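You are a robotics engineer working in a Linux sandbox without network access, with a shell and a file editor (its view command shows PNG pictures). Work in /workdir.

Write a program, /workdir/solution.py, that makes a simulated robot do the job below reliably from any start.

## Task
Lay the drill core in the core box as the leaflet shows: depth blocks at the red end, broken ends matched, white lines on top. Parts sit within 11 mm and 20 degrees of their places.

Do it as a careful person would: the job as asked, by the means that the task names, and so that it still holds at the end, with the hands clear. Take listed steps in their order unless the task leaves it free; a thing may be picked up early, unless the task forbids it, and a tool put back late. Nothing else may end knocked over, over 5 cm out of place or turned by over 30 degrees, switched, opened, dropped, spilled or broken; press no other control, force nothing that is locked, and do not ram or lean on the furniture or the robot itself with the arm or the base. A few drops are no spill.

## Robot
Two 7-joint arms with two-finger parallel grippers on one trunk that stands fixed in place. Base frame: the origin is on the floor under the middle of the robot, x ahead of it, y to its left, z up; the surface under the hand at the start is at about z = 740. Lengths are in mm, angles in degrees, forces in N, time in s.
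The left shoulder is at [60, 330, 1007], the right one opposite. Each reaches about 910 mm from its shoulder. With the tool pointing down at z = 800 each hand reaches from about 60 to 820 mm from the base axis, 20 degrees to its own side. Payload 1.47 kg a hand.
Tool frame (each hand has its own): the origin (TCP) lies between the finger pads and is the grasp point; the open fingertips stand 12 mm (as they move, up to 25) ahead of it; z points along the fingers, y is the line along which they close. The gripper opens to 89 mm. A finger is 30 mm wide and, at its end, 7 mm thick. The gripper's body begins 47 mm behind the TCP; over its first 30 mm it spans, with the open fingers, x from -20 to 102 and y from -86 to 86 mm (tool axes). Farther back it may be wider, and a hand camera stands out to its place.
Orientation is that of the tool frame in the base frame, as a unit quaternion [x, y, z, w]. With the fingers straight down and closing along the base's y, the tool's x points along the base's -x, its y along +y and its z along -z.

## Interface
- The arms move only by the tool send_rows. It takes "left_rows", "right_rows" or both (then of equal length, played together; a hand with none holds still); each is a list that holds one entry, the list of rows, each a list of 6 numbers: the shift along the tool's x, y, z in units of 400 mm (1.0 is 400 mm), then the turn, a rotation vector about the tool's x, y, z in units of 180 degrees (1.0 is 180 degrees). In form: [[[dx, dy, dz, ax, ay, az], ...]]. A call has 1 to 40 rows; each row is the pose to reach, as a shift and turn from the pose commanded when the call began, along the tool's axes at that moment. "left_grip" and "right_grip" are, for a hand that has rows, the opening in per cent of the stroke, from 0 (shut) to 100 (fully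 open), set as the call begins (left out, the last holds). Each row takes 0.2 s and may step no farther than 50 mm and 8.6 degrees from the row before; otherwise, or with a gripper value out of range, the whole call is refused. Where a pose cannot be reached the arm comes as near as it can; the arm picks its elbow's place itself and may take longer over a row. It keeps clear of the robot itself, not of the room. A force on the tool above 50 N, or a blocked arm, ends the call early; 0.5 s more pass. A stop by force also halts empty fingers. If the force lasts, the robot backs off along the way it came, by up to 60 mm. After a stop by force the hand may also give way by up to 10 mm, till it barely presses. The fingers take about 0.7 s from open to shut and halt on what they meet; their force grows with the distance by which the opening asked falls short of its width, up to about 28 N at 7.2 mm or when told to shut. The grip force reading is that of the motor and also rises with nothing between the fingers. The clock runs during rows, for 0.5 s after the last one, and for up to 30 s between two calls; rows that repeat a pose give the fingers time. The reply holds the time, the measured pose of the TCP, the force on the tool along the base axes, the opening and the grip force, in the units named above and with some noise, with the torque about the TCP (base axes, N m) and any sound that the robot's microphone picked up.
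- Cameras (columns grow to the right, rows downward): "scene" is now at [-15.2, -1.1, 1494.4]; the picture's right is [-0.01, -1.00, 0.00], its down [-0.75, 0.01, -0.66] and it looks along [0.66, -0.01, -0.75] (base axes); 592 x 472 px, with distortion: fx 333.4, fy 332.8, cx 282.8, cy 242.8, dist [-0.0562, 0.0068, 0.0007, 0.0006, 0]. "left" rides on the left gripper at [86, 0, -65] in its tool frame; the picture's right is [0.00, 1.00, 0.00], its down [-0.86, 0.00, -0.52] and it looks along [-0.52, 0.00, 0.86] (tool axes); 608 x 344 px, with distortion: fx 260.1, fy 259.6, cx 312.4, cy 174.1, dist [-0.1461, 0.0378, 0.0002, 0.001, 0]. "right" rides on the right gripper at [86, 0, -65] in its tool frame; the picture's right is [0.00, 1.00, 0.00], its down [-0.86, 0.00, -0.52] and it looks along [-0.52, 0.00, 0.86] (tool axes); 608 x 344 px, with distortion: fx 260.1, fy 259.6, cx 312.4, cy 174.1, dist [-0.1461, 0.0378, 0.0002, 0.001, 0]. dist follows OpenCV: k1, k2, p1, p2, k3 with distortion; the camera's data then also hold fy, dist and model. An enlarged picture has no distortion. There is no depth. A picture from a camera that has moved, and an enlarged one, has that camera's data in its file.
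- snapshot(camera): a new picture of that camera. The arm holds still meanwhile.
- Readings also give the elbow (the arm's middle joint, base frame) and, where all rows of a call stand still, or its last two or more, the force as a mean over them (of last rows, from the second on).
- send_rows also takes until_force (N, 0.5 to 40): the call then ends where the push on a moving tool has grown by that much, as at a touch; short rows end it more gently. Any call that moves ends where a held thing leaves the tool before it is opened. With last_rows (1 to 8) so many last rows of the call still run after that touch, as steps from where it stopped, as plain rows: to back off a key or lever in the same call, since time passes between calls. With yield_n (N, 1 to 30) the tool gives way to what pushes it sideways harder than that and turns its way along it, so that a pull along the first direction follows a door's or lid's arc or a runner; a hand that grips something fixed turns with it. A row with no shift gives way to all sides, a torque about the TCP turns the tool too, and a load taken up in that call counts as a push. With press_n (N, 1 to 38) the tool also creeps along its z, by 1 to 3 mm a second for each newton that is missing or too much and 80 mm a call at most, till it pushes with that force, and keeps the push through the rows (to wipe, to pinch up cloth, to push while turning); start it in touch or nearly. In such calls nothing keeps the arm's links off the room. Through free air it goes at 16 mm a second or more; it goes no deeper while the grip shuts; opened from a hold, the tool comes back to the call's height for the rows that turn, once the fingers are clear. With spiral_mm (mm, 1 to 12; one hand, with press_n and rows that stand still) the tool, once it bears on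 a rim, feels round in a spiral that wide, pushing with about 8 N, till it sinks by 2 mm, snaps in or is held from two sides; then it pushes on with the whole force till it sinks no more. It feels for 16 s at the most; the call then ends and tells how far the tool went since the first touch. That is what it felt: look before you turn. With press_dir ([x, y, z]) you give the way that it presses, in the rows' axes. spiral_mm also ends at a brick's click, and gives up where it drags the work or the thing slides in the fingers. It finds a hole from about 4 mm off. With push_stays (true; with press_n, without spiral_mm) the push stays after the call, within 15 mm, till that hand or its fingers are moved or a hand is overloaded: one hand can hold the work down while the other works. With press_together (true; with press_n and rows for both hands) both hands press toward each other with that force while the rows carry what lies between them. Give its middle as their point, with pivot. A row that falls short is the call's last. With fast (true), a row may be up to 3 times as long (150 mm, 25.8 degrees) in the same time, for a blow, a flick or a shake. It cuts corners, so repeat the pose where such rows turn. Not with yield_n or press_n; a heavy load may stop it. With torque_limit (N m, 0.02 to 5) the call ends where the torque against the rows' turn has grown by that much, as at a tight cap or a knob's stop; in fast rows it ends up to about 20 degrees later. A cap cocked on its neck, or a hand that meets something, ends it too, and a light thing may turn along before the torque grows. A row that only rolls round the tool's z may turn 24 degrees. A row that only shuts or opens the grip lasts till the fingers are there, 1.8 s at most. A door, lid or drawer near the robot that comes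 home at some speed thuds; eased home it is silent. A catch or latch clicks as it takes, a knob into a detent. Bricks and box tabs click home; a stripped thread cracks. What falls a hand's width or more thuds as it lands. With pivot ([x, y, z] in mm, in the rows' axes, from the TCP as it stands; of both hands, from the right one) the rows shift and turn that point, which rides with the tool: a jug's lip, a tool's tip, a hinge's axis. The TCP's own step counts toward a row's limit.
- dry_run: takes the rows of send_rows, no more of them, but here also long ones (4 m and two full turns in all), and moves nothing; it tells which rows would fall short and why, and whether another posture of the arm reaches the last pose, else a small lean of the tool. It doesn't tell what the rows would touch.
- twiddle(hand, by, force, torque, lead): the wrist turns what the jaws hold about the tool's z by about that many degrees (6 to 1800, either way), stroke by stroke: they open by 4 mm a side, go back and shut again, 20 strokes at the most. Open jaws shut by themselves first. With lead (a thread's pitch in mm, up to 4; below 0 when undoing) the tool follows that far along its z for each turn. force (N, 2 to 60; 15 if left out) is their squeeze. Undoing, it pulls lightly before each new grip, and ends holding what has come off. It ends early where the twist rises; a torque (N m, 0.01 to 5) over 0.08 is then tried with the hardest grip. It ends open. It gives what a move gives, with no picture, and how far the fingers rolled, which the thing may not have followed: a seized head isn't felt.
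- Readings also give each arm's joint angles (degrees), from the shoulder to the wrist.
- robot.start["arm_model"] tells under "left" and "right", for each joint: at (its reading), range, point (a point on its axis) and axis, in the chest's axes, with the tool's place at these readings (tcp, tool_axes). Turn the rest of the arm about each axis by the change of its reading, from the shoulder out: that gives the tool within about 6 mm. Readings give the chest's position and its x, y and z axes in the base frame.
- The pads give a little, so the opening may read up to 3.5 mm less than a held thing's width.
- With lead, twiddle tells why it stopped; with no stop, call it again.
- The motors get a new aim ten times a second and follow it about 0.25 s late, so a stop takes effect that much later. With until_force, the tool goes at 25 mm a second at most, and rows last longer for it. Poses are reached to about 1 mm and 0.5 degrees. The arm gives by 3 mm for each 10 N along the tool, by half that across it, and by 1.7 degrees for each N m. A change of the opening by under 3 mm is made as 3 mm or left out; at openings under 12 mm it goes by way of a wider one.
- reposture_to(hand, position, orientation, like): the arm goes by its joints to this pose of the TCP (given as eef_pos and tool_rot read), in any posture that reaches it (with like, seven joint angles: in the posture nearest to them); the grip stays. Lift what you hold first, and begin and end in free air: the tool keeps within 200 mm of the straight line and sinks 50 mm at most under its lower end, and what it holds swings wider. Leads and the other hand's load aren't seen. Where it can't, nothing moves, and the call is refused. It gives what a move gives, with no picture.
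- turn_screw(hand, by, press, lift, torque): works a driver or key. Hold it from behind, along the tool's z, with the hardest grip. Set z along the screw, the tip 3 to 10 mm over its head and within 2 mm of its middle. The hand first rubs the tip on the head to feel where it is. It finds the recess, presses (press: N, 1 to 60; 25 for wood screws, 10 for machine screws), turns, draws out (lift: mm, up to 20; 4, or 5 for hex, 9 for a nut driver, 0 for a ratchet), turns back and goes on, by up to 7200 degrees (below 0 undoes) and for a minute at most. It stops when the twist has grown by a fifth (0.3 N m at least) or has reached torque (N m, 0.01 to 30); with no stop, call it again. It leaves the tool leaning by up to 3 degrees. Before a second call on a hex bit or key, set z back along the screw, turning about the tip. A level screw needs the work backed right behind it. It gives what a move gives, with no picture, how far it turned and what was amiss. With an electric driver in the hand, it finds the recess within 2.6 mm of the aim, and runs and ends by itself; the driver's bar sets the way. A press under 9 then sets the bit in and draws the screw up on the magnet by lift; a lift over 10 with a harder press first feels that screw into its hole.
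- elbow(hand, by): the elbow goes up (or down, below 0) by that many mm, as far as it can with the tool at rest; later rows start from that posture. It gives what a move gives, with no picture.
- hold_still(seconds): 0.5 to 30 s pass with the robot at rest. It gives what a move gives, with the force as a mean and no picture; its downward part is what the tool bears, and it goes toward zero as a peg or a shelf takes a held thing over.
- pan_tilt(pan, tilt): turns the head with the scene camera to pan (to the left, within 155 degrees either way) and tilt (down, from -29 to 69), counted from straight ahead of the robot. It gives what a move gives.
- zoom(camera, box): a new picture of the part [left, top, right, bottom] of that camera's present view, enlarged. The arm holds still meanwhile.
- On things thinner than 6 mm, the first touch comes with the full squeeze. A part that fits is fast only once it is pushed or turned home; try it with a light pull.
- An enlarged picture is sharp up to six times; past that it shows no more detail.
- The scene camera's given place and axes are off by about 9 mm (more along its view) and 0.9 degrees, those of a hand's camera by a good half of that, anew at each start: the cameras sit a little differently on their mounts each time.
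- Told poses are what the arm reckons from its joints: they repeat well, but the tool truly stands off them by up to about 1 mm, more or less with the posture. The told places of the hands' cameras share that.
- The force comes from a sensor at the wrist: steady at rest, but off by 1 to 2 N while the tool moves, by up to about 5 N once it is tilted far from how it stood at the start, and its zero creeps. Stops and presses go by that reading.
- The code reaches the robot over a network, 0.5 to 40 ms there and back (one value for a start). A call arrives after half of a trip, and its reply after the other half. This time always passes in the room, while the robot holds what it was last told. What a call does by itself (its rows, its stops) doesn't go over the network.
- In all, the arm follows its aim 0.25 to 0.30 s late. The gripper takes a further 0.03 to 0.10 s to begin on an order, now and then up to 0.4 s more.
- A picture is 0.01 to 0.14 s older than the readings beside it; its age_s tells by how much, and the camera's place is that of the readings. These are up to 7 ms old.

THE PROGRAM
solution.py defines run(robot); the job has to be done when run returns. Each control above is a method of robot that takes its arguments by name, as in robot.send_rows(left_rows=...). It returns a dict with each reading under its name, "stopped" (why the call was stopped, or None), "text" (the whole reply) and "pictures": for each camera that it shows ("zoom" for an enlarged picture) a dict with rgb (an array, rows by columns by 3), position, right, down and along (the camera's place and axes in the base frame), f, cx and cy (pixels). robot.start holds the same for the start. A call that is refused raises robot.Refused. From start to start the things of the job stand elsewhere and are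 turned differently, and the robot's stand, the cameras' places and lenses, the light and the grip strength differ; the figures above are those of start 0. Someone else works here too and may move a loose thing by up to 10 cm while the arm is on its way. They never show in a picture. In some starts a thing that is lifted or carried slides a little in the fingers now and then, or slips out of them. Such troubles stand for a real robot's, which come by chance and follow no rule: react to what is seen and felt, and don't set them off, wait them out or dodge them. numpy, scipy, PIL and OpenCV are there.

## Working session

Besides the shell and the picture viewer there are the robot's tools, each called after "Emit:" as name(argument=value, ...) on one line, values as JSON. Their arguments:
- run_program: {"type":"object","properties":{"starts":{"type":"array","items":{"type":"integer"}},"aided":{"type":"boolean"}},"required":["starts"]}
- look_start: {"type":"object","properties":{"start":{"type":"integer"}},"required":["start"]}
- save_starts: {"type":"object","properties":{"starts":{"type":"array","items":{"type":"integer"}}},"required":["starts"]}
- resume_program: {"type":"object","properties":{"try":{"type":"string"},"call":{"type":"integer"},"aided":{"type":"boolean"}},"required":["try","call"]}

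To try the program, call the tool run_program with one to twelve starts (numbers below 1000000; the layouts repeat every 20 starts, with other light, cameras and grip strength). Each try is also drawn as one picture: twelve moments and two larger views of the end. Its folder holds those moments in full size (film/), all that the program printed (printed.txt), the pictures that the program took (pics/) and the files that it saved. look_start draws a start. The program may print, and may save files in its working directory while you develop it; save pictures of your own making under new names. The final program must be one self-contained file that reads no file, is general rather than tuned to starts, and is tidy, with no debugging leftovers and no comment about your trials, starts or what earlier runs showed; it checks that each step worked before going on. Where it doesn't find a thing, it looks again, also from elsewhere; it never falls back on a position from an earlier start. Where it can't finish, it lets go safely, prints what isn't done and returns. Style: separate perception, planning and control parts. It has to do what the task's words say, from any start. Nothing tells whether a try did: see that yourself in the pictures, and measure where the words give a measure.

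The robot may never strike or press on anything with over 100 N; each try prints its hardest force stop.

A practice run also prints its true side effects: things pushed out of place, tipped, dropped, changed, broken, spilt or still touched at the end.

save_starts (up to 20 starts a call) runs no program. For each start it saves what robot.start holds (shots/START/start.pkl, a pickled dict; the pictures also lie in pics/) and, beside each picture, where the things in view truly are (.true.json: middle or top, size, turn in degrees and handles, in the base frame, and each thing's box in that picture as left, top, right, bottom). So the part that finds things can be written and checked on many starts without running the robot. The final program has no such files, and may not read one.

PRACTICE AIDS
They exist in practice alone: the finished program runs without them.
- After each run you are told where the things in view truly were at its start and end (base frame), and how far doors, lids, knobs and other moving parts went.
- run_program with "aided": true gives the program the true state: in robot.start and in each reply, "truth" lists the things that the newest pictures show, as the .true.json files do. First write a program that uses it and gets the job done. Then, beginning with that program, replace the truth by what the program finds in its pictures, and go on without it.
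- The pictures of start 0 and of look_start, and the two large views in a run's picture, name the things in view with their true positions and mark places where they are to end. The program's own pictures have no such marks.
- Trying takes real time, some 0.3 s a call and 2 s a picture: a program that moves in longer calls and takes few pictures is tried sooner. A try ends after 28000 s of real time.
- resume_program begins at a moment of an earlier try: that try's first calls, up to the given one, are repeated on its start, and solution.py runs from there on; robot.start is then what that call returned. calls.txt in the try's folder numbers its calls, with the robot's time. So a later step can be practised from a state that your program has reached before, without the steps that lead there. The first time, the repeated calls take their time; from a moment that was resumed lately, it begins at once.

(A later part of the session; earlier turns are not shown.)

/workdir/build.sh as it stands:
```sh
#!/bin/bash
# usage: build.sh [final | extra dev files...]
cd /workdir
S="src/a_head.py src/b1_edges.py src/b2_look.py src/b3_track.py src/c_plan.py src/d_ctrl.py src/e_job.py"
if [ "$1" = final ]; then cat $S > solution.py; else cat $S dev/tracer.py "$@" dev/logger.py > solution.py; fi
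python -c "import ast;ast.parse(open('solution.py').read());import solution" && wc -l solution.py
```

```bash
cd /workdir && cat src/b1_edges.py src/b3_track.py
```

```text
# ======================================================================================
# Perception: pictures, and the fit of a thing's outline to their edges
# ======================================================================================
class Camera:
    """What is learnt about a camera: its error on the mount and its colour cast."""

    def __init__(self):
        self.mount, self.cast = Pose(), np.zeros(3, np.float32)


class Picture:
    """A picture with its camera's place, and the solids that are known to block its view."""

    def __init__(self, data, camera, blinds=()):
        self.rgb, self.camera, self.blinds = np.array(data["rgb"], np.float32), camera, list(blinds)
        axes = np.array([data["right"], data["down"], data["along"]], float).T
        self.told = Pose(data["position"], Rotation.from_matrix(axes).as_matrix())
        self.focal = np.array([data["f"], data.get("fy", data["f"])], float)
        self.centre = np.array([data["cx"], data["cy"]], float) - 0.5
        self.lens = np.array(data.get("dist", np.zeros(5)), float)
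        self.size = np.array(self.rgb.shape[1::-1])
        self.maps = {}

    @property
    def eye(self):
        return self.told @ self.camera.mount.p

    def project(self, points):
        q = (self.told @ self.camera.mount).inv @ points
        depth = np.maximum(q[..., 2], 1.0)
        x, y = q[..., 0] / depth, q[..., 1] / depth
        k1, k2, p1, p2, k3 = self.lens
        r2 = np.minimum(x * x + y * y, 9.0)
        k = 1 + r2 * (k1 + r2 * (k2 + r2 * k3))
        return np.stack([x * k + 2 * p1 * x * y + p2 * (r2 + 2 * x * x),
                         y * k + 2 * p2 * x * y + p1 * (r2 + 2 * y * y)], -1) * self.focal + self.centre

    def frames(self, pixels, margin=0.0):
        return ((pixels > margin) & (pixels < self.size - 1 - margin)).all(-1)

    def shows(self, points, blinds=(), margin=3.0):
        seen = self.frames(self.project(points), margin)
        for blind in self.blinds + list(blinds):
            seen &= ~blind.hides(self.eye, points)
        return seen


def sample(image, pixels):
    """The image's values at any array of pixel places."""
    flat = pixels.reshape(-1, 2).astype(np.float32)
    padded = np.resize(flat, (len(flat) // 1024 + 1, 1024, 2))
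    values = cv2.remap(image, padded, None, cv2.INTER_LINEAR, borderMode=cv2.BORDER_REPLICATE)
    return values.reshape((-1,) + image.shape[2:])[:len(flat)].reshape(pixels.shape[:-1] + image.shape[2:])


# Points on a thing's edges, in its frame.  Going `inward` over the edge the picture's colour
# changes along `contrast`; where that is zero, any change will do.
Outline = namedtuple("Outline", "points tangents inward contrast")
EDGE_NOISE = 2.0        # pixels
ANY, BRIGHTER = np.zeros(3), unit(np.ones(3))
WOODY, REDDER = unit(np.array([1.0, 0.3, -0.9])), unit(np.array([1.0, -1.0, 0.0]))


def shade(colour):
    red_green, green_blue, brightness = COLOURS[colour][0]
    logs = np.array([red_green, 0.0, -green_blue])
    return np.exp(logs - logs.mean() + brightness)


def line(start, end, count, inward, contrast=ANY):
    points = np.linspace(start, end, count)
    return Outline(points, *(np.broadcast_to(v, points.shape)
                             for v in (unit(points[-1] - points[0]), inward, contrast)))


def joined(outlines):
    return Outline(*map(np.concatenate, zip(*outlines)))


def box_outline(eye):
    edges = []
    for s in (-1, 1):
        for y, inward in ((CHANNEL_HALF, 1), (CHANNELS[0] - CHANNEL_HALF, -1),
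                          (CHANNELS[0] + CHANNEL_HALF, 1), (BOX_SIDE, -1)):
            edges.append(line((-155, s * y, DIVIDER), (155, s * y, DIVIDER), 22, s * inward * Y, WOODY))
        paint = REDDER if s < 0 else WOODY
        for x, inward in ((BOX_OUTER, -1), (BOX_INNER, 1)):
            edges.append(line((s * x, -98, WALL), (s * x, 98, WALL), 25, s * inward * X, paint))
        for t in (-1, 1):
            edges.append(line((s * 170, t * BOX_SIDE, WALL), (s * 178, t * BOX_SIDE, WALL), 3, -t * Y, paint))
    return joined(edges)


def rack_outline(eye):
    (a, b), z = RACK_HALF, RACK_TOP
    return joined([line((-a + 5, s * b, z), (a - 5, s * b, z), 25, -s * Y, -BRIGHTER) for s in (-1, 1)]
                  + [line((s * a, -b + 5, z), (s * a, b - 5, z), 20, -s * X, -BRIGHTER) for s in (-1, 1)])


def leaflet_outline(eye):
    side, top = LEAFLET_HALF * Y, LEAFLET_HEIGHT * LEAFLET_UP
    face = joined([line(s * side + 0.04 * top, s * side + 0.96 * top, 40, -s * Y) for s in (-1, 1)]
                  + [line(k * top - 0.97 * side, k * top + 0.97 * side, 40, (1 - 2 * k) * top) for k in (0, 1)])
    return face._replace(points=face.points + LEAFLET_FOOT[1] * Z)


def block_outline(eye):
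    edges, facing = [], np.sign(eye) * (np.abs(eye) > BLOCK_HALF + 0.05 * np.linalg.norm(eye))
    for along, a, b in ((0, 1, 2), (1, 2, 0), (2, 0, 1)):
        for sa, sb in itertools.product((-1, 1), (-1, 1)):
            if facing[a] == sa or facing[b] == sb:
                corner = (sa * np.eye(3)[a] + sb * np.eye(3)[b]) * (BLOCK_HALF - BLOCK_BEVEL)
                way = np.eye(3)[along] * (BLOCK_HALF[along] - 2.5)
                edges.append(line(corner - way, corner + way, int(BLOCK_HALF[along] / 2), -unit(corner)))
    return joined(edges)


def on_mantle(x, angle):
    return np.stack(np.broadcast_arrays(x, RADIUS * np.sin(angle), RADIUS * np.cos(angle)), -1)


def end_at(part, end, angle):
    return (2 * end - 1) * part.half[0] + part.slopes[end] * RADIUS * np.sin(angle)


def seam_at(part, angle):
    middle, a, b = part.seam
    return middle + SEAM_SLANT * np.sin(angle) + a * np.sin(3 * angle) + b * np.cos(3 * angle)


def piece_outline(part, eye):
    """The rims, the colour change, the two flanks and the white line, as far as they face the eye."""
    def facing(points):
        return np.sum(unit(eye - points) * unit(points * (0, 1, 1)), -1)

    def ring(x_at, contrast, keep):
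        points = on_mantle(x_at(angles), angles)
        tangents = unit(on_mantle(x_at(angles + 0.01), angles + 0.01) - points)
        keep = keep | (facing(points) > 0.25)
        return Outline(points[keep], tangents[keep], *(np.tile(v, (keep.sum(), 1)) for v in (X, contrast)))

    angles = np.radians(np.arange(12.0, 350.0, 8.0))
    edges = [ring(lambda a: seam_at(part, a), unit(shade(part.colours[1]) - shade(part.colours[0])), False)]
    for end, s in enumerate((-1, 1)):
        normal = s * unit(np.array([1.0, -part.slopes[end], 0.0]))
        edges.append(ring(lambda a: end_at(part, end, a), ANY, unit(eye - s * part.half[0] * X) @ normal > 0.2))
    toward = np.arctan2(eye[1], eye[2])
    spread = np.arccos(RADIUS / max(np.hypot(eye[1], eye[2]), RADIUS + 1))
    for s in (-1, 1):
        flank, stripe = toward + s * spread, s * LINE_HALF / RADIUS
        for angle, inward, contrast in ((flank, -on_mantle(0, flank), ANY), (stripe, -s * Y, BRIGHTER)):
            edge = line(on_mantle(end_at(part, 0, angle) + 4, angle), on_mantle(end_at(part, 1, angle) - 4, angle),
                        16, unit(inward), contrast)
            if contrast is ANY or facing(edge.points).mean() > 0.3:
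                edges.append(edge)
    return joined(edges)


def outline_of(part):
    return block_outline if part.is_block else lambda eye: piece_outline(part, eye)


Edges = namedtuple("Edges", "points pixels normals weights")


def find_edges(picture, outline, pose, reach, blinds):
    """Search across each visible point of an outline for the picture's edge."""
    shape = outline(pose.inv @ picture.eye)
    seen = picture.shows(pose @ shape.points, blinds)
    points, tangents, inward, contrast = (a[seen] for a in shape)
    pixels, ahead, inside = picture.project(pose @ np.array([points, points + tangents, points + inward]))
    along = unit(ahead - pixels)
    normals = along[:, ::-1] * (-1, 1)
    normals *= np.where(np.sum((inside - pixels) * normals, -1) < 0, -1, 1)[:, None]
    steps = np.arange(-reach - 2, reach + 2.1, 0.5)
    across = pixels[:, None] + steps[:, None] * normals[:, None]
    profiles = sum(sample(picture.rgb, across + k * along[:, None]) for k in (-1.5, 0, 1.5)) / 3
    change = gaussian_filter1d(profiles, 1.6, axis=1, order=1, mode="nearest")
    change /= np.sqrt(profiles.mean((1, 2)) + 20.0)[:, None, None]
    strength = np.where(contrast.any(1)[:, None], np.einsum("nsc,nc->ns", change, contrast),
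                        np.linalg.norm(change, axis=2))
    before, here, after = strength[:, 2:-4], strength[:, 3:-3], strength[:, 4:-2]
    peaks = np.where((here >= before) & (here > after), here, 0.0)
    best = np.arange(len(points)), (peaks * np.exp(-0.5 * (steps[3:-3] / reach) ** 2)).argmax(1)
    bend = np.minimum(before[best] - 2 * here[best] + after[best], -1e-6)
    shift = steps[3:-3][best[1]] + np.clip(0.25 * (before[best] - after[best]) / bend, -0.5, 0.5)
    return Edges(points, pixels + shift[:, None] * normals, normals, np.clip(peaks[best] / 0.35 - 0.25, 0, 1))


def nudge(step):
    return Pose(step[:3], turn(step[3:]))


Fit = namedtuple("Fit", "pose support count")


def fit(pictures, outline, pose, spread, reaches, blinds=(), mount_spread=None, axes=None):
    """Move a thing until its outline lies on the pictures' edges.

    `spread` tells how far it may be off, as shifts and turns along `axes` (else its own).  With
    `mount_spread`, the mount of the pictures' camera is corrected as well.  The support of the
    fit is the share of the visible outline that has an edge under it.
    """
    camera, mount = pictures[0].camera, pictures[0].camera.mount
    spreads = np.array(spread if mount_spread is None else [*spread, *mount_spread], float)
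    frame = pose if axes is None else Pose(pose.p, axes)
    thing = frame.inv @ pose

    def place(x):
        if mount_spread is not None:
            camera.mount = mount @ nudge(x[6:] * spreads[6:])
        return frame @ nudge(x[:6] * spreads[:6]) @ thing

    def errors(x):
        now = place(x)
        return np.concatenate([np.sum((picture.project(now @ e.points) - e.pixels) * e.normals, -1)
                               for picture, e in zip(pictures, edges)])

    x = np.zeros(len(spreads))
    for reach in reaches:
        edges = [find_edges(picture, outline, place(x), reach, blinds) for picture in pictures]
        weights = np.concatenate([e.weights for e in edges])
        error = errors(x)
        slopes = np.stack([(errors(x + d) - error) / 1e-3 for d in 1e-3 * np.eye(len(x))], 1)
        start = x
        for softness in np.geomspace(reach / 2, reach / 4, 6):
            left = error + slopes @ (x - start)
            weighted = slopes.T * (weights / (1 + (left / softness) ** 2) / EDGE_NOISE ** 2)
            x = x - np.linalg.solve(weighted @ slopes + np.eye(len(x)), weighted @ left + x)
    support = weights * np.exp(-0.5 * (errors(x) / 0.8) ** 2)
    return Fit(place(x), support.sum() / max(len(support), 1), len(support))


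def merit(result):
    return result.count * (result.support - 0.4)


# ======================================================================================
# Perception: calibration, and a closer look at things whose pose is roughly known
# ======================================================================================
MOUNT_SPREAD = (6, 6, 10, 0.8, 0.8, 0.8)
CLEAR_SUPPORT = 0.75


def calibrate_hand(pictures, guess):
    """Find the box's pose and the hand camera's error together, from views all round the box."""
    balance(pictures)
    for offset in sorted(grid((0, -24, 24), (0, -18, 18, -36, 36), 0), key=np.linalg.norm):
        pictures[0].camera.mount, start = Pose(), guess @ Pose(offset)
        result = fit(pictures, box_outline, start, (10, 10, 0.7, 0.1, 0.1, 2), (14, 10, 7, 4, 2, 2),
                     box_walls(start), MOUNT_SPREAD)
        if result.support > 0.7:
            return result.pose
    return None


def calibrate_scene(picture, apparent, box):
    """Correct the scene camera so that the box shows where the hands have found it."""
    picture.camera.mount = Pose(R=turn_between(picture.told.inv @ apparent.p, picture.told.inv @ box.p))
    fit([picture], box_outline, box, np.full(6, 0.03), (20, 12, 7, 4, 2), box_walls(box), MOUNT_SPREAD)


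def refine_leaflet(pictures, world):
    fits = [fit(pictures, leaflet_outline, world.leaflet @ Pose(offset), (10, 10, 1, 0.1, 0.1, 3), (14, 9, 6, 3, 2),
                box_solids(world.box)) for offset in grid((-8, 0, 8), (-8, 0, 8), 0)]
    pose = max(fits, key=merit).pose
    return flat_pose(*pose.p[:2], TABLE, pose.yaw)


def track_box(picture, world, load=()):
    """The box's pose if it is about where it was, else None."""
    blinds = box_walls(world.box) + [part_solid(p, p.pose) for p in world.parts if p.pose] + list(load)
    result = fit([picture], box_outline, world.box, (2, 2, 1.5, 0.2, 0.2, 0.7), (10, 6, 3, 2), blinds)
    return result.pose if result.support > 0.5 else None


def track(pictures, part, starts, spread, axes, blinds):
    """The best fit of a part from some starting poses; a later one has to be clearly better."""
    best, pixels_per_mm = Fit(starts[0], 0.0, 0), pictures[0].focal[0] / np.linalg.norm(pictures[0].eye - starts[0].p)
    reaches = np.geomspace(max(6.0, 5.5 * pixels_per_mm), 2.0, 5).round()
    for start in starts:
        result = fit(pictures, outline_of(part), start, spread, reaches, blinds, axes=axes)
        needed = 0.0 if angle_between(start.R, starts[0].R) < 1.0 else 0.66
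        if result.count > 20 and result.support > max(needed, best.support + 0.06):
            best = result
        if best.support > CLEAR_SUPPORT:
            break
    return best


def levelled(part, pose):
    """The pose laid flat on a face, and its height then; None unless it nearly lies so."""
    normal, height = max(part.faces, key=lambda face: face[0] @ pose.R[2])
    flat = Pose(pose.p, turn_between(pose.R @ normal, Z) @ pose.R)
    return (flat, height) if angle_between(flat.R, pose.R) < 7.0 else None


def grounded(world, part, pose, gap):
    """The pose flat on the ground under it, if it is within `gap` of that; else None."""
    flat, ground = levelled(part, pose), world.ground(pose)
    return flat[0].at_height(ground + flat[1]) if flat and abs(pose.p[2] - ground - flat[1]) < gap else None


def track_lying(pictures, world, part):
    """The pose of a part that lies about where it was, else None."""
    pose = grounded(world, part, part.pose, 4.5)
    spread = (5, 5, 0.8, 1 if part.is_block else 8, 1, 5) if pose else (4, 4, 3, 8, 6, 6)
    pose = pose or part.pose
    axes = np.eye(3) if part.is_block else upright(pose).R
    starts = [pose.shifted(axes @ step) for step in (0 * X, 4 * X, -4 * X, 4 * Y, -4 * Y)] + rolls(part, pose)[1:3]
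    blinds = nearby(world.obstacles(but=part), pose.p)
    pose, support, _ = track(pictures, part, starts, spread, axes, blinds)
    if support < (0.55 if colours_match(pictures, part, pose, blinds) else CLEAR_SUPPORT):
        return None
    flat = levelled(part, pose)
    return read_label(pictures, part, flat[0] if flat else pose, blinds)


def track_held(picture, part, tool, grasp):
    """The tool's pose in the frame of the part that it holds; None if the part isn't made out."""
    pose, line = tool @ grasp.inv, tool.R[:, 1]
    along = tool.R[:, 0] if part.is_block else pose.R[:, 0]
    axes = np.stack([along, line, np.cross(along, line)], 1)
    starts = [Pose(pose.p - slide * Z, turn(pitch * line) @ pose.R)
              for pitch in (0, 15, -15, 30, -30) for slide in (0, 5, 11, 17, 23)]
    starts[2:2] = rolls(part, pose)[1:5]
    starts += [pose.shifted(s * shift * along) for shift in np.arange(8.0, part.half[0] + 12, 8.0) for s in (1, -1)]
    seen, support, _ = track([picture], part, starts, (3, 0.7, 4, 1 if part.is_block else 8, 4, 1), axes, ())
    if support < 0.5:
        return None
    return Pose(seen.p, pose.R if angle_between(seen.R, pose.R) < 6.0 else seen.R).inv @ tool
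```

```bash
cd /workdir && cat src/b2_look.py; cat dev/inject.py dev/tracer.py dev/logger.py; ls runs dev
```

```text
# ======================================================================================
# Perception: the search for things by their colours
# ======================================================================================
def tints(rgb):
    logs = np.log(rgb + 8.0)
    return np.stack([logs[..., 0] - logs[..., 1], logs[..., 1] - logs[..., 2], logs.mean(-1)], -1)


def balance(pictures):
    """Take the camera's colour cast from the bare table in front of the robot."""
    bare = grid(np.arange(320, 480, 8), np.arange(-180, 181, 8), TABLE)
    seen = np.vstack([tints(sample(p.rgb, p.project(bare[p.shows(bare)]))) for p in pictures])
    seen = seen[(np.abs(seen[:, :2]).max(1) < 0.2) & (seen[:, 2] > 4.0)]
    if len(seen) > 20:
        pictures[0].camera.cast = np.float32(np.median(seen, 0) - COLOURS["table"][0])


def mismatch(seen, colour):
    mean, spread = np.float32(COLOURS[colour])
    return np.sum(((seen - mean) / spread) ** 2, -1)


def tint_map(picture):
    """The picture's tints with the white lines taken out; these get a colour map of their own."""
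    if "tints" not in picture.maps:
        smooth = cv2.GaussianBlur(picture.rgb, (0, 0), 0.9)
        plain = cv2.morphologyEx(smooth, cv2.MORPH_OPEN, cv2.getStructuringElement(cv2.MORPH_ELLIPSE, (7, 7)))
        lines = cv2.dilate(np.clip((smooth - plain).min(-1) / 30 - 0.2, 0, 1), np.ones((3, 3)))
        picture.maps["line"] = (0.3 + 0.7 * cv2.GaussianBlur(lines, (0, 0), 1.5)) * clear_map(picture)
        picture.maps["tints"] = tints(plain) - picture.camera.cast
    return picture.maps["tints"]


def colour_map(picture, colour):
    """For each pixel, how likely it is of that colour rather than of the background's."""
    seen = tint_map(picture)
    if colour not in picture.maps:
        likeness = {name: np.exp(-0.5 * mismatch(seen, name)) for name in {colour, *BACKGROUND}}
        picture.maps[colour] = likeness[colour] / (sum(likeness.values()) + 0.04) * clear_map(picture)
    return picture.maps[colour]


def clear_map(picture):
    """One where the picture shows the scene, zero at its rim and behind the fingers."""
    if "clear" not in picture.maps:
        clear = np.zeros(picture.rgb.shape[:2], np.float32)
        clear[1:-1, 1:-1] = 1
        for blind in picture.blinds:
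            corners = picture.project(blind.pose @ (grid((-1, 1), (-1, 1), (-1, 1)) * blind.half))
            cv2.fillConvexPoly(clear, cv2.convexHull(corners.astype(np.int32)), 0)
        picture.maps["clear"] = clear
    return picture.maps["clear"]


# A patch of one colour on a thing: points on it and points just beside it, with their normals.
# Points on it count where they face the camera, those beside it where they lie past its flank.
Patch = namedtuple("Patch", "colour on on_normals beside beside_normals")


def flat_patch(colour, on, normal, beside):
    return Patch(colour, on, np.broadcast_to(normal, on.shape), beside, np.zeros(beside.shape))


def border(half_x, half_y, z):
    side = np.linspace(-0.9, 0.9, 7)
    return np.vstack([grid(side * half_x, (-half_y, half_y), z), grid((-half_x, half_x), side * half_y, z)])


BOX_SKIN = [flat_patch("wood", grid(np.linspace(-150, 172, 6), (-93, -31, 31, 93), DIVIDER), Z,
                       border(BOX_OUTER + 25, BOX_SIDE + 25, DIVIDER)),
            flat_patch("paint", grid(-174, np.linspace(-92, 92, 7), WALL), Z, border(BOX_OUTER + 25, BOX_SIDE + 25, 0))]
RACK_SKIN = [flat_patch("black", np.vstack([border(112, 88, RACK_TOP), grid((-70, 0, 70), (-35, 35), RACK_TOP)]), Z,
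                        border(135, 110, RACK_TOP))]
LEAFLET_TURN = np.array([LEAFLET_UP, Y, np.cross(LEAFLET_UP, Y)])
LEAFLET_SKIN = [flat_patch("paper", (border(142, 200, 0) + 152 * X) @ LEAFLET_TURN, LEAFLET_TURN[2],
                           (border(166, 226, 0) + 152 * X) @ LEAFLET_TURN)]


def skin_of(part):
    if part.is_block:
        cube = grid(*[(-1, -0.55, 0.55, 1)] * 3)
        faces, edges = (cube[(np.abs(cube) == 1).sum(1) == k] for k in (1, 2))
        return [Patch(part.colours[0], faces * BLOCK_HALF, np.trunc(faces),
                      edges * BLOCK_HALF + 4 * np.trunc(edges), unit(np.trunc(edges)))]
    skin, angles = [], np.radians(np.arange(22.5, 360, 45))
    for end, s in enumerate((-1, 1)):
        near, far = part.seam[0] + s * 5, s * (part.half[0] - 3 - 10 * abs(part.slopes[end]))
        on = on_mantle(np.linspace(near, far, 3)[:, None], angles).reshape(-1, 3)
        normals = unit(on * (0, 1, 1))
        past = on_mantle(s * (part.half[0] + 6 + RADIUS * abs(part.slopes[end])), angles[::2])
        skin.append(Patch(part.colours[end], on, normals, np.vstack([on + 6 * normals, past]),
                          np.vstack([normals, 0 * past])))
    stripe = on_mantle(np.linspace(-1, 1, 8) * (part.half[0] - 4), 0.0)
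    return skin + [flat_patch("line", stripe, Z, stripe[:0])]


def colour_score(pictures, skin, places, turns):
    """How well the pictures' colours suit a thing at each of many poses, from 0 to 1."""
    def share(colour, points, normals, weigh):
        hits = seen = whole = 0.0
        for picture in pictures:
            weights = weigh(np.einsum("nij,ni->nj", turns, unit(picture.eye - places)) @ normals.T)
            pixels = picture.project(places[:, None] + points @ turns.transpose(0, 2, 1))
            hits += np.sum(weights * sample(colour_map(picture, colour), pixels), 1)
            seen += np.sum(weights * sample(clear_map(picture), pixels), 1)
            whole += weights.sum(1)
        return hits / (0.75 * seen + 0.25 * whole + 1e-3)

    each = [share(p.colour, p.on, p.on_normals, lambda facing: np.maximum(facing - 0.2, 0))
            * (1 - 0.6 * share(p.colour, p.beside, p.beside_normals, lambda facing: np.exp(-(facing / 0.4) ** 2)))
            for p in skin]
    return np.prod(each, 0) ** (1 / len(skin))


def distinct(places, turns, scores, count, apart):
    """The best poses that lie apart or are turned differently."""
    chosen, scores = [], scores.copy()
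    while len(chosen) < count and scores.max() > 0:
        k = scores.argmax()
        chosen.append(k)
        alike = np.einsum("nij,ij->n", turns, turns[k]) > 1 + 2 * np.cos(np.radians(32))
        scores[alike & (np.linalg.norm(places - places[k], axis=1) < apart)] = 0
    return chosen


def search(pictures, skin, places, turns, spread, count):
    """The likeliest poses of a thing by colour: from a grid, then by steps within `spread`."""
    places, turns = np.repeat(places, len(turns), 0), np.tile(turns, (len(places), 1, 1))
    best = distinct(places, turns, colour_score(pictures, skin, places, turns), count, 3 * spread[0])
    places, turns, random = places[best], turns[best], np.random.default_rng(0)
    if not best:
        return []
    for scale in np.geomspace(1.0, 0.15, 7):
        steps = random.normal(size=(len(best), 50, 6)) * spread * scale
        steps[:, 0] = 0
        places = (places[:, None] + steps[..., :3]).reshape(-1, 3)
        places[:, 2] = np.maximum(places[:, 2], TABLE)
        turns = Rotation.from_rotvec(steps[..., 3:].reshape(-1, 3), True).as_matrix() @ np.repeat(turns, 50, 0)
        scores = colour_score(pictures, skin, places, turns)
        keep = scores.reshape(-1, 50).argmax(1) + 50 * np.arange(len(best))
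        places, turns, scores = places[keep], turns[keep], scores[keep]
    return [(scores[k], Pose(places[k], turns[k])) for k in distinct(places, turns, scores, count, spread[0])]


def yaws(start, stop, step):
    return np.array([turn(yaw * Z) for yaw in np.arange(start, stop, step)])


def find_fixture(pictures, skin, outline, xs, ys, turns):
    """The box, a rack or the leaflet: something large that stands on the table."""
    guesses = search(pictures, skin, grid(np.arange(*xs, 18), np.arange(*ys, 18), TABLE), turns, (9, 9, 0, 0, 0, 4), 8)
    fits = [fit(pictures, outline, pose, (10, 10, 3, 0.5, 0.5, 3), (10, 6, 3, 2))
            for score, pose in guesses if score > 0.25]
    best = max(fits, key=merit, default=None)
    return flat_pose(*best.pose.p[:2], TABLE, best.pose.yaw) if best and best.support > 0.3 else None


def find_box(pictures):
    return find_fixture(pictures, BOX_SKIN, box_outline, (420, 800), (-230, 230), yaws(0, 360, 12))


def find_rack(pictures, side):
    return find_fixture(pictures, RACK_SKIN, rack_outline, (380, 720), sorted((side * 220, side * 500)), yaws(0, 180, 10))


def find_leaflet(pictures):
    return find_fixture(pictures, LEAFLET_SKIN, leaflet_outline, (650, 980), (-200, 200), yaws(-30, 31, 6))


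def colours_match(pictures, part, pose, blinds):
    """Do the part's colours suit its visible surface about as well as any other part's?"""
    doubts = []
    for patch in skin_of(part)[:len(part.colours)]:
        points, normals = pose @ patch.on, patch.on_normals @ pose.R.T
        seen = np.vstack([sample(tint_map(p), p.project(points))[
            p.shows(points, blinds) & (np.sum(unit(p.eye - points) * normals, 1) > 0.4)] for p in pictures])
        if len(seen) > 1:
            typical = np.median(seen, 0)
            doubts.append(mismatch(typical, patch.colour) - min(12.0, *(mismatch(typical, c) for c in PART_COLOURS)))
    return max(doubts, default=np.inf) < 6.0


def colour_spots(pictures, part, middle, reach, taken):
    """Clusters of free places round a point at which the part's colours show, the likeliest first."""
    steps = np.arange(-reach, reach + 1, 7.0)
    places = grid(middle[0] + steps, middle[1] + steps, TABLE + np.array([20.0, 32.0, 48.0, 64.0]))
    ring = on_mantle(0, np.radians(np.arange(0, 360, 45)))[:, ::-1]
    hint = 0.0
    for picture in pictures:
        near, far = (picture.project(places[:, None] + size * ring) for size in (0.7, 2.6))
        maps = [colour_map(picture, colour) for colour in part.colours]
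        hint += np.prod([sample(m, near).mean(1) * (1 - 0.9 * sample(m, far).mean(1)) for m in maps], 0)
    likely = np.argsort(-hint)[:3000]
    likely = likely[hint[likely] > max(0.01, 0.12 * hint.max())]
    for thing in taken:
        likely = likely[thing.distance(places[likely]) > 6.0]
    places, spots = places[likely], []
    while len(places) and len(spots) < 5:
        close = np.linalg.norm((places - places[0])[:, :2], axis=1) < 40.0
        spots.append(places[close][:120])
        places = places[~close]
    return spots


def rolls(part, pose):
    """The poses of a piece that its colours don't tell apart, the nearest first."""
    angles = [0] if part.is_block else sorted(range(-150, 181, 30), key=abs)
    return [pose @ Pose(R=turn(angle * X)) for angle in angles]


def find_part(pictures, world, part, middle, reach, least_support=0.55):
    """The fit of a part in any attitude, up to `reach` from a point of the table, or None."""
    def checked(start):
        result = fit(pictures, outline_of(part), start, (6, 6, 6, 12, 8, 10), (10, 6, 3, 2), blinds)
        plausible = (result.count > 25 and all(thing.distance(result.pose.p) > 3.0 for thing in taken)
                     and colours_match(pictures, part, result.pose, blinds))
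        return result if plausible else result._replace(support=0.0)

    if part.is_block:
        turns = np.vstack([yaws(0, 180, 20) @ turn(90 * axis) for axis in (0 * Z, X, Y)])
    else:
        turns = np.vstack([yaws(0, 360, 20), [turn(90 * Y), turn(-90 * Y)]])
    fits, taken = [], world.obstacles(but=part)
    for places in colour_spots(pictures, part, middle, reach, taken):
        blinds = nearby(taken, places[0])
        guesses = search(pictures, skin_of(part), places, turns, (4, 4, 4, 5, 5, 8), 10)
        starts = [pose if part.is_block else upright(pose) for score, pose in guesses
                  if score > max(0.15, 0.6 * guesses[0][0])]
        for first in sorted(map(checked, starts), key=lambda result: -result.support)[:3]:
            if first.support > 0.2:
                fits += [checked(start) for start in rolls(part, first.pose)]
        if any(result.support > 0.8 and result.count > 60 for result in fits):
            break
    best = max(fits, key=merit, default=None)
    if best is None or best.support < least_support:
        return None
    return best._replace(pose=read_label(pictures, part, best.pose, nearby(taken, best.pose.p)))


def nearby(solids, point):
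    return [s for s in solids if s.distance(point) < 110.0]


LABEL_FACE = grid(np.arange(-10, 10.1, 0.5), np.arange(-17, 17.1, 0.5), BLOCK_HALF[2]).reshape(69, 41, 3).swapaxes(0, 1)


def label_print(text):
    canvas, font = np.zeros((123, 207), np.float32), (cv2.FONT_HERSHEY_SIMPLEX, 2.45)
    (width, height), _ = cv2.getTextSize(text, *font, 7)
    cv2.putText(canvas, text, ((207 - width) // 2 + 2, (123 + height) // 2 - 2), *font, 1.0, 7)
    return cv2.GaussianBlur(cv2.resize(canvas, (69, 41), interpolation=cv2.INTER_AREA), (0, 0), 1.2)[5:-5, 3:-3]


def read_label(pictures, part, pose, blinds):
    """Of a block's four poses with the same outline, the one that has its label the right way."""
    def agreement(option):
        score = 0.03 * option.R[2, 2] + (0.03 * np.trace(part.pose.R.T @ option.R) if part.pose else 0.0)
        for picture in pictures:
            face = option @ LABEL_FACE
            if (unit(picture.eye - face[20, 34]) @ option.R[:, 2] > 0.3
                    and picture.shows(face[8:-8:4, 4:-4:4], blinds).mean() > 0.85):
                seen = cv2.GaussianBlur(sample(picture.rgb.max(-1), picture.project(face)), (0, 0), 1.0)
                ink = cv2.morphologyEx(seen, cv2.MORPH_BLACKHAT, np.ones((13, 13)))
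                score += cv2.matchTemplate(ink, label_print(part.label), cv2.TM_CCOEFF_NORMED).max() - 0.45
        return score

    if not part.is_block:
        return pose
    return max((pose @ Pose(R=turn(180 * axis)) for axis in (0 * Z, X, Y, Z)), key=agreement)




def _inject(chance=0.3, most=5):
    state = {}
    carry = Job.carry
    def carry2(self, plan):
        rng = state.setdefault("rng", np.random.default_rng(int(abs(sum(_R[0].start["left_joint angles"])) * 100 + _R[0].start["pictures"]["scene"]["rgb"].sum()) % 100000))
        arm, part, grasp = self.held
        if arm.is_holding and state.get("n", 0) < most and rng.random() < chance * (1.5 if part.is_block else 1):
            state["n"] = state.get("n", 0) + 1
            goal = above((seat(self.world, part)[0] if plan.final else plan.target) @ grasp.pose)
            path = plan_path(self.world, arm.side, arm.pose, goal, arm.opening, [part_solid(part, grasp.pose.inv)]) + [goal] * 2
            k = int(rng.integers(1, len(path)))
            arm.follow(path[:k])
            if arm.is_holding and not arm.stopped:
                print("[%d] INJECT drop of %s at %s (%d/%d)" % (_R[0]._n, part.name, arm.pose.p, k, len(path)))
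                arm.follow(sweep(arm.side, arm.pose, path[k], 45.0, 8.0)[-1:] + path[k + 1:k + 3], arm.opening + 8)
                arm.grip(0.0)
        return carry(self, plan)
    Job.carry = carry2
_inject()


def _trace():
    import time
    np.set_printoptions(precision=1, suppress=True, linewidth=200)
    depth = [0]
    def fmt(v):
        if isinstance(v, Pose): return "<%s y%.0f t%.0f>" % (v.p, v.yaw, np.degrees(np.arccos(np.clip(v.R[2, 2], -1, 1))))
        if isinstance(v, Part): return v.name
        if isinstance(v, Arm): return v.side
        if isinstance(v, Transfer): return "T(%.0f %s %s w%.0f/%.0f a%d %s)" % (v.cost, v.side, hand_angles((v.target @ v.grasp.pose).R), v.grasp.width, v.grasp.opening, v.grasp.aside, "final" if v.final else fmt(v.target))
        if isinstance(v, Fit): return "F(%s %.2f %d)" % (fmt(v.pose), v.support, v.count)
        if isinstance(v, np.ndarray) and v.size < 5: return str(v)
        if isinstance(v, (bool, np.bool_, str, type(None))): return str(v)
        return "."
    def wrapf(name, f, enter):
        def g(*a, **k):
            args = " ".join(x for x in map(fmt, a) if x != ".")
            if enter: print("%s[%d t%.0f] %s %s" % ("  " * depth[0], _R[0]._n, _R[0].last["time_s"], name, args))
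            depth[0] += enter; t0 = time.process_time()
            try: r = f(*a, **k)
            finally: depth[0] -= enter
            if not enter: print("%s[%d] %s %s -> %s (%.1fs)" % ("  " * depth[0], _R[0]._n, name, args, fmt(r), time.process_time() - t0))
            elif r is not None: print("%s  -> %s" % ("  " * depth[0], fmt(r)))
            return r
        return g
    for n in ("find_fixtures", "calibrate", "locate", "inspect", "pick", "lower_into_box", "lower_onto", "let_go", "set_aside", "finish"):
        setattr(Job, n, wrapf(n, getattr(Job, n), 1))
    for n in ("find_box", "find_leaflet", "find_rack", "calibrate_hand", "refine_leaflet", "track_lying", "track_box", "plan_pick", "plan_release"):
        globals()[n] = wrapf(n, globals()[n], 0)
    fp = find_part
    def find_part2(*a, **k):
        t0 = time.process_time(); r = fp(*a, **k)
        if r or depth[0]: print("%s[%d] find_part %s -> %s (%.1fs)" % ("  " * depth[0], _R[0]._n, a[2].name, fmt(r), time.process_time() - t0))
        return r
    globals()["find_part"] = find_part2
    th = track_held
    def track_held2(picture, part, tool, grasp):
        r = th(picture, part, tool, grasp)
        e = r and grasp @ r.inv
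        print("%s[%d] track_held %s" % ("  " * depth[0], _R[0]._n, "None" if r is None else "%s %s" % (e.p, turn_vector(e.R))))
        return r
    globals()["track_held"] = track_held2
    fo = Arm.follow
    def follow(self, path, opening=None, **o):
        r = fo(self, path, opening, **o)
        if not r or (self.stopped): print("%s[%d] follow %s short by %s %.1fdeg: %s" % ("  " * depth[0], _R[0]._n, self.side, path[-1].p - self.pose.p, angle_between(path[-1].R, self.pose.R), str(self.stopped)[:70]))
        return r
    Arm.follow = follow
    rp = Arm.reposture
    def reposture(self, goal):
        j = np.array(self.joints); r = rp(self, goal); print("%s[%d] reposture %s %s %s -> %s" % ("  " * depth[0], _R[0]._n, self.side, r, j, np.array(self.joints))); return r
    Arm.reposture = reposture
    fin = Job.finish
    def finish(self):
        fin(self)
        for p in self.world.parts:
            print("END", p.name, p.laid and (p.laid.p - p.place.p, round(angle_between(p.laid.R, p.place.R), 1)), fmt(p.pose))
        print("time", _R[0].last["time_s"], "calls", _R[0]._n, "cpu %.0f" % time.process_time())
    Job.finish = finish
_R = []
_trace()
_run0 = run
def run(robot):
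    _R.append(robot); robot.last = robot.start
    _run0(robot)


class _Logged:
    def __init__(self, robot):
        import pickle
        self._r, self.start, self.Refused = robot, robot.start, robot.Refused
        self._f = open("log.pkl", "wb"); self._n = 0
        self._put("start", {}, robot.start)
    def _put(self, name, kw, reply):
        import pickle
        r = dict(reply)
        if "pictures" in r:
            r["pictures"] = {k: {a: b for a, b in v.items() if a != "rgb"} for k, v in r["pictures"].items()}
        pickle.dump((name, kw, r), self._f); self._f.flush()
    def __getattr__(self, name):
        def call(**kw):
            self._n += 1
            try:
                r = getattr(self._r, name)(**kw)
            except self.Refused as e:
                print("   [%d] REFUSED" % self._n, name, e); self._put(name, kw, {"refused": str(e)}); raise
            self._put(name, kw, r)
            if "left_eef_pos" in r: self.last = r
            extra = [l for l in r["text"].split("\n") if any(w in l for w in ("out of reach", "sound", "left the", "blocked", "microphone", "slid", "backed"))]
            if extra: print("   [%d] %s" % (self._n, " | ".join(extra)))
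            return r
        return call


_run = run
def run(robot):
    import contextlib
    with open("out.txt", "w", buffering=1) as f, contextlib.redirect_stdout(f):
        try: _run(_Logged(robot))
        except Exception:
            import traceback; print(traceback.format_exc().strip())
    print(open("out.txt").read().split("\n")[-2][:300])
dev:
aided_job.py
base.py
boxgeo.py
cal.pkl
col.pkl
core.py
data.py
eval.py
flips.py
inject.py
kin.py
leaf.py
leafgeo.py
logger.py
mont.py
mount0.npy
pics.py
piecefit.py
piecegeo.py
replay.py
rp.py
show.py
slides.py
story.py
survey_job.py
t2.py
t_cal.py
t_cal2.py
t_cal3.py
t_cand.py
t_cmd.py
t_col.py
t_col2.py
t_dbg.py
t_far.py
t_find.py
t_fit.py
t_held.py
t_held2.py
t_label.py
t_leaf.py
t_leaf2.py
t_leaf3.py
t_parts.py
t_parts2.py
t_plan.py
t_track.py
tracer.py
truth.py
zoomchk.py

runs:
002_start0
003_start0
004_start0
005_start0
006_start0
007_start1
007_start3
007_start5
007_start7
008_start10
008_start12
008_start13
008_start15
008_start16
008_start17
008_start18
008_start19
008_start2
008_start6
010_start8
011_start11
011_start14
011_start4
011_start8
011_start9
012_start0
013_start10
013_start11
013_start14
013_start17
013_start2
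013_start4
013_start6
013_start8
013_start9
014_start21
014_start23
014_start25
014_start27
014_start32
014_start33
014_start35
014_start36
014_start38
014_start39
```

```bash
cd /workdir && ./build.sh final && cp solution.py v/sol_final_a.py && cat dev/eval.py dev/story.py dev/rp.py dev/pics.py dev/t_plan.py
```

```text
1627 solution.py
"""summary of runs: anomalies in the trace and, if aided, the true end errors"""
from truth import *
import re
SHOW=('INJECT','locate','set_aside','Traceback','Error','REFUSED','Stopped','Not in','left the tool; the commanded pose','sound','track_held None','track_box  -> None','plan_release','-> False','reach','blocked','plan_pick.*None','find_fixtures')
for d in sorted(glob.glob('runs/%s*'%sys.argv[1]),key=lambda d:int(d.split('start')[1])):
    if len(sys.argv)>2 and d.split('start')[1] not in sys.argv[2:]: continue
    T=open(d+'/out.txt').read().split('\n')
    ends=[l for l in T if l.startswith('END')]
    e=[[float(x) for x in re.findall(r'-?\d+\.\d*',l.split('<')[0])] for l in ends]; e=np.array([x for x in e if len(x)==4])
    print('==',d,[l for l in T if l.startswith('time')],T[-2][:100],'| relays',sum('lower_onto' in l for l in T),'| own x %.1f..%.1f y %.1f z %.1f a %.1f'%(e[:,0].min(),e[:,0].max(),*np.abs(e[:,1:]).max(0)) if len(e) else '')
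    for l in T[3:]:
        if any(re.search(w,l) for w in SHOW) and '[4 t' not in l or ('follow' in l and 'stopped in row' not in l): print('   ',l.strip()[:170])
import sys,re,glob
d=glob.glob('runs/*'+sys.argv[1])[-1]; name=sys.argv[2]; lim=int(sys.argv[3]) if len(sys.argv)>3 else 30; start=int(sys.argv[4]) if len(sys.argv)>4 else 0
k=0; n=0; on=False; prev=''
for l in open(d+'/out.txt'):
    m=re.search(r'\[(\d+)',l); n=int(m.group(1)) if m else n
    if 'plan_pick' in l: on=name in l
    if n<start or l.startswith('END'): continue
    if (name in l and not re.search(r'\] pick |find_part.*None',l)) or (on and re.search('-> False|track_held|set_aside|REFUSED|reach',l)):
        print(re.sub(r' \(\d\.\ds\)','',l.strip()).replace(name,'*')[:150]); k+=1
        if k>=lim: break
"""cameras of a full run, and pictures by call number"""
from truth import *
class Run:
    def __init__(s,d):
        s.d=d=glob.glob('runs/*'+d)[-1]; s.S={x['n']:x for x in shots(d)}; s.L=log(d); s.cams={k:Camera() for k in('left','right','scene')}
        first=s.P(min(s.S)); balance([first]); box=find_box([first]); s.w=World()
        for side in SIDES:
            box=calibrate_hand([s.P(n) for n,x in s.S.items() if x['cam']==side][:4] if 0 else [s.P(n) for n in [n for n,x in s.S.items() if x['cam']==side][:4]],box) or box
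        s.w.note_box(box); sc=[n for n,x in s.S.items() if x['cam']=='scene']
        k=next(i for i,n in enumerate(sc) if s.S[n]['key']=='zoom')
        calibrate_scene(s.P(sc[k]),find_box([s.P(sc[k-1])]),s.w.box); v=s.P(sc[k-1])
        s.w.leaflet=find_leaflet([v]); s.w.racks=[r for r in(find_rack([v],k) for k in(1,-1)) if r]
    def P(s,n): return pic(s.S[n],s.cams)
    def part(s,name): return next(p for p in s.w.parts if p.name.startswith(name))
    def truth(s,n,name=''): return [(t['name'],t['centre'],t['yaw'],t['tilt']) for t in s.S[n]['truth'] if t['name'].startswith(name)]
"""pics.py run:call run:call ... -> montage of the picture taken at (or just after) each call"""
from data import *
ims=[]
for a in sys.argv[1:]:
    d,ns=a.split(':'); d=glob.glob('runs/*'+d)[-1] if not os.path.exists(d) else d; S=shots(d)
    for n in ns.split(','):
        s=next(s for s in S if s['n']>=int(n)); im=cv2.imread(s['file']); im=cv2.resize(im,(608,344)) if s['key'] in('left','right') else cv2.resize(im,None,fx=min(608/im.shape[1],344/im.shape[0]),fy=min(608/im.shape[1],344/im.shape[0]))
        im=cv2.copyMakeBorder(im,0,344-im.shape[0],0,608-im.shape[1],0); cv2.putText(im,'%s #%d %s'%(d[5:],s['n'],s['cam']),(5,18),0,.55,(0,255,255),2); ims.append(im)
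mont(ims,3,'v/a.png')
from truth import *
def make_world(d):
    S=list(replay(d)); cams={k:Camera() for k in('left','right','scene')}
    wide=pic(S[0],cams); balance([wide]); w=World(); w.box=S[0]['box']; app=find_box([wide])
    a, b = (unit(wide.told.inv @ pose.p) for pose in (app, w.box)); wide.camera.mount = Pose(R=turn(np.degrees(np.cross(a, b))))
    w.leaflet=find_leaflet([wide]); w.racks=[r for r in(find_rack([wide],k) for k in(1,-1)) if r]
    if '011' in d:
        cams=cameras(d); cams['scene'].mount=Pose(*CAL[d,'scene'][:2]); P=[pic(S[k],cams) for k in(0,10,11,16,17)]; l=w.leaflet; w.leaflet=refine_leaflet(P,w); print(l.p,w.leaflet.p,round(w.leaflet.yaw,1),round(fit(P,leaflet_outline,w.leaflet,np.full(6,.01),(2,),box_solids(w.box)).support,2))
    for p,q in zip(w.parts,PARTS): p.pose=S[10]['poses'][q]
    return w
def steps(w,p,n=6):
    out=[]
    for k in range(n):
        t0=time.time(); t=plan_pick(w,p,[])
        if t is None: return out+['NONE']
        a=hand_angles((p.pose@t.grasp.pose).R).round().astype(int); b=hand_angles((t.target@t.grasp.pose).R).round().astype(int)
        out.append('%s%s%s>%s c%d %.0fs'%(t.side[0],'F' if t.final else 'R',a.tolist(),b.tolist(),t.cost,time.time()-t0))
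        w.note_part(p,t.target)
        if t.final: break
    return out
if __name__=='__main__':
    for d in RUNS+sorted(glob.glob('runs/011_*')):
        w=make_world(d); t0=time.time(); odd=[]
        for p in w.parts:
            o=steps(w,p)
            if o[0]=='NONE' or int(o[0].split(' c')[1].split()[0])>45: odd.append((p.name.split()[0],*o))
        print(d[9:],len(w.racks),'%.0fs'%(time.time()-t0),*odd)
```

Emit:
run_program(starts=[41,43])

```text
start 41: the program ran to its end; ended at 583 s after 303 calls; force stops 0; side effects: none; picture: runs/015_start41/film.png
truly, at the start (base frame, mm): core box middle [665.0, 2.0, 765.0], turned -89.0 degrees; yellow depth block middle [720.0, 279.0, 763.0], turned -84.0 degrees; core piece middle [522.0, -415.0, 764.0], turned -102.0 degrees; core piece middle [474.0, 440.0, 764.0], turned 82.0 degrees; core piece middle [616.0, -307.0, 764.0], turned -102.0 degrees; core piece middle [526.0, 314.0, 764.0], turned -98.0 degrees; blue depth block middle [795.0, -312.0, 763.0], turned -87.0 degrees; core piece middle [480.0, -271.0, 764.0], turned 78.0 degrees; core piece middle [456.0, 321.0, 764.0], turned -98.0 degrees; core piece middle [591.0, -427.0, 764.0], turned -102.0 degrees; core piece middle [594.0, 295.0, 764.0], turned 82.0 degrees; white depth block middle [787.0, 331.0, 763.0], turned -63.0 degrees; core piece middle [612.0, 418.0, 764.0], turned -98.0 degrees; core piece middle [547.0, -292.0, 764.0], turned -102.0 degrees; core piece middle [543.0, 430.0, 764.0], turned 82.0 degrees; core piece middle [455.0, -392.0, 764.0], turned -102.0 degrees
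truly, at the end (base frame, mm): core box middle [665.0, 2.0, 765.0], turned -89.0 degrees; yellow depth block middle [726.0, 154.0, 775.0], turned -88.0 degrees; core piece middle [727.0, 104.0, 770.0], turned -89.0 degrees; core piece middle [727.0, 35.0, 770.0], turned -89.0 degrees; core piece middle [728.0, -50.0, 770.0], turned -89.0 degrees; core piece middle [729.0, -117.0, 770.0], turned -89.0 degrees; blue depth block middle [663.0, 153.0, 775.0], turned -89.0 degrees; core piece middle [664.0, 95.0, 770.0], turned -89.0 degrees; core piece middle [666.0, 33.0, 770.0], turned -89.0 degrees; core piece middle [666.0, -46.0, 770.0], turned -89.0 degrees; core piece middle [667.0, -124.0, 770.0], turned -89.0 degrees; white depth block middle [601.0, 151.0, 775.0], turned -89.0 degrees; core piece middle [603.0, 102.0, 770.0], turned -89.0 degrees; core piece middle [603.0, 28.0, 770.0], turned -89.0 degrees; core piece middle [604.0, -39.0, 770.0], turned -88.0 degrees; core piece middle [606.0, -113.0, 770.0], turned -89.0 degrees
The core is laid.

start 43: the program ran to its end; ended at 513 s after 265 calls; force stops 0; side effects: none; picture: runs/015_start43/film.png
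truly, at the start (base frame, mm): core box middle [617.0, -10.0, 765.0], turned -90.0 degrees; yellow depth block middle [704.0, 298.0, 763.0], turned -65.0 degrees; core piece middle [504.0, -408.0, 764.0], turned -99.0 degrees; core piece middle [407.0, 390.0, 764.0], turned 103.0 degrees; core piece middle [592.0, -295.0, 764.0], turned -99.0 degrees; core piece middle [500.0, 292.0, 764.0], turned -77.0 degrees; blue depth block middle [716.0, -286.0, 763.0], turned -71.0 degrees; core piece middle [455.0, -266.0, 764.0], turned 81.0 degrees; core piece middle [433.0, 274.0, 764.0], turned -77.0 degrees; core piece middle [574.0, -415.0, 764.0], turned -99.0 degrees; core piece middle [571.0, 298.0, 764.0], turned 103.0 degrees; white depth block middle [738.0, 362.0, 763.0], turned -84.0 degrees; core piece middle [544.0, 420.0, 764.0], turned -77.0 degrees; core piece middle [523.0, -284.0, 764.0], turned -99.0 degrees; core piece middle [475.0, 406.0, 764.0], turned 103.0 degrees; core piece middle [436.0, -389.0, 764.0], turned -99.0 degrees
truly, at the end (base frame, mm): core box middle [617.0, -10.0, 765.0], turned -90.0 degrees; yellow depth block middle [679.0, 141.0, 775.0], turned -90.0 degrees; core piece middle [679.0, 92.0, 770.0], turned -90.0 degrees; core piece middle [679.0, 21.0, 770.0], turned -90.0 degrees; core piece middle [679.0, -64.0, 770.0], turned -90.0 degrees; core piece middle [680.0, -130.0, 770.0], turned -89.0 degrees; blue depth block middle [617.0, 143.0, 775.0], turned -90.0 degrees; core piece middle [617.0, 83.0, 770.0], turned -90.0 degrees; core piece middle [617.0, 19.0, 770.0], turned -90.0 degrees; core piece middle [617.0, -60.0, 770.0], turned -90.0 degrees; core piece middle [618.0, -136.0, 770.0], turned -91.0 degrees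; white depth block middle [555.0, 142.0, 775.0], turned -90.0 degrees; core piece middle [555.0, 92.0, 770.0], turned -90.0 degrees; core piece middle [556.0, 18.0, 770.0], turned -90.0 degrees; core piece middle [555.0, -50.0, 770.0], turned -89.0 degrees; core piece middle [556.0, -124.0, 770.0], turned -89.0 degrees
The core is laid.
```

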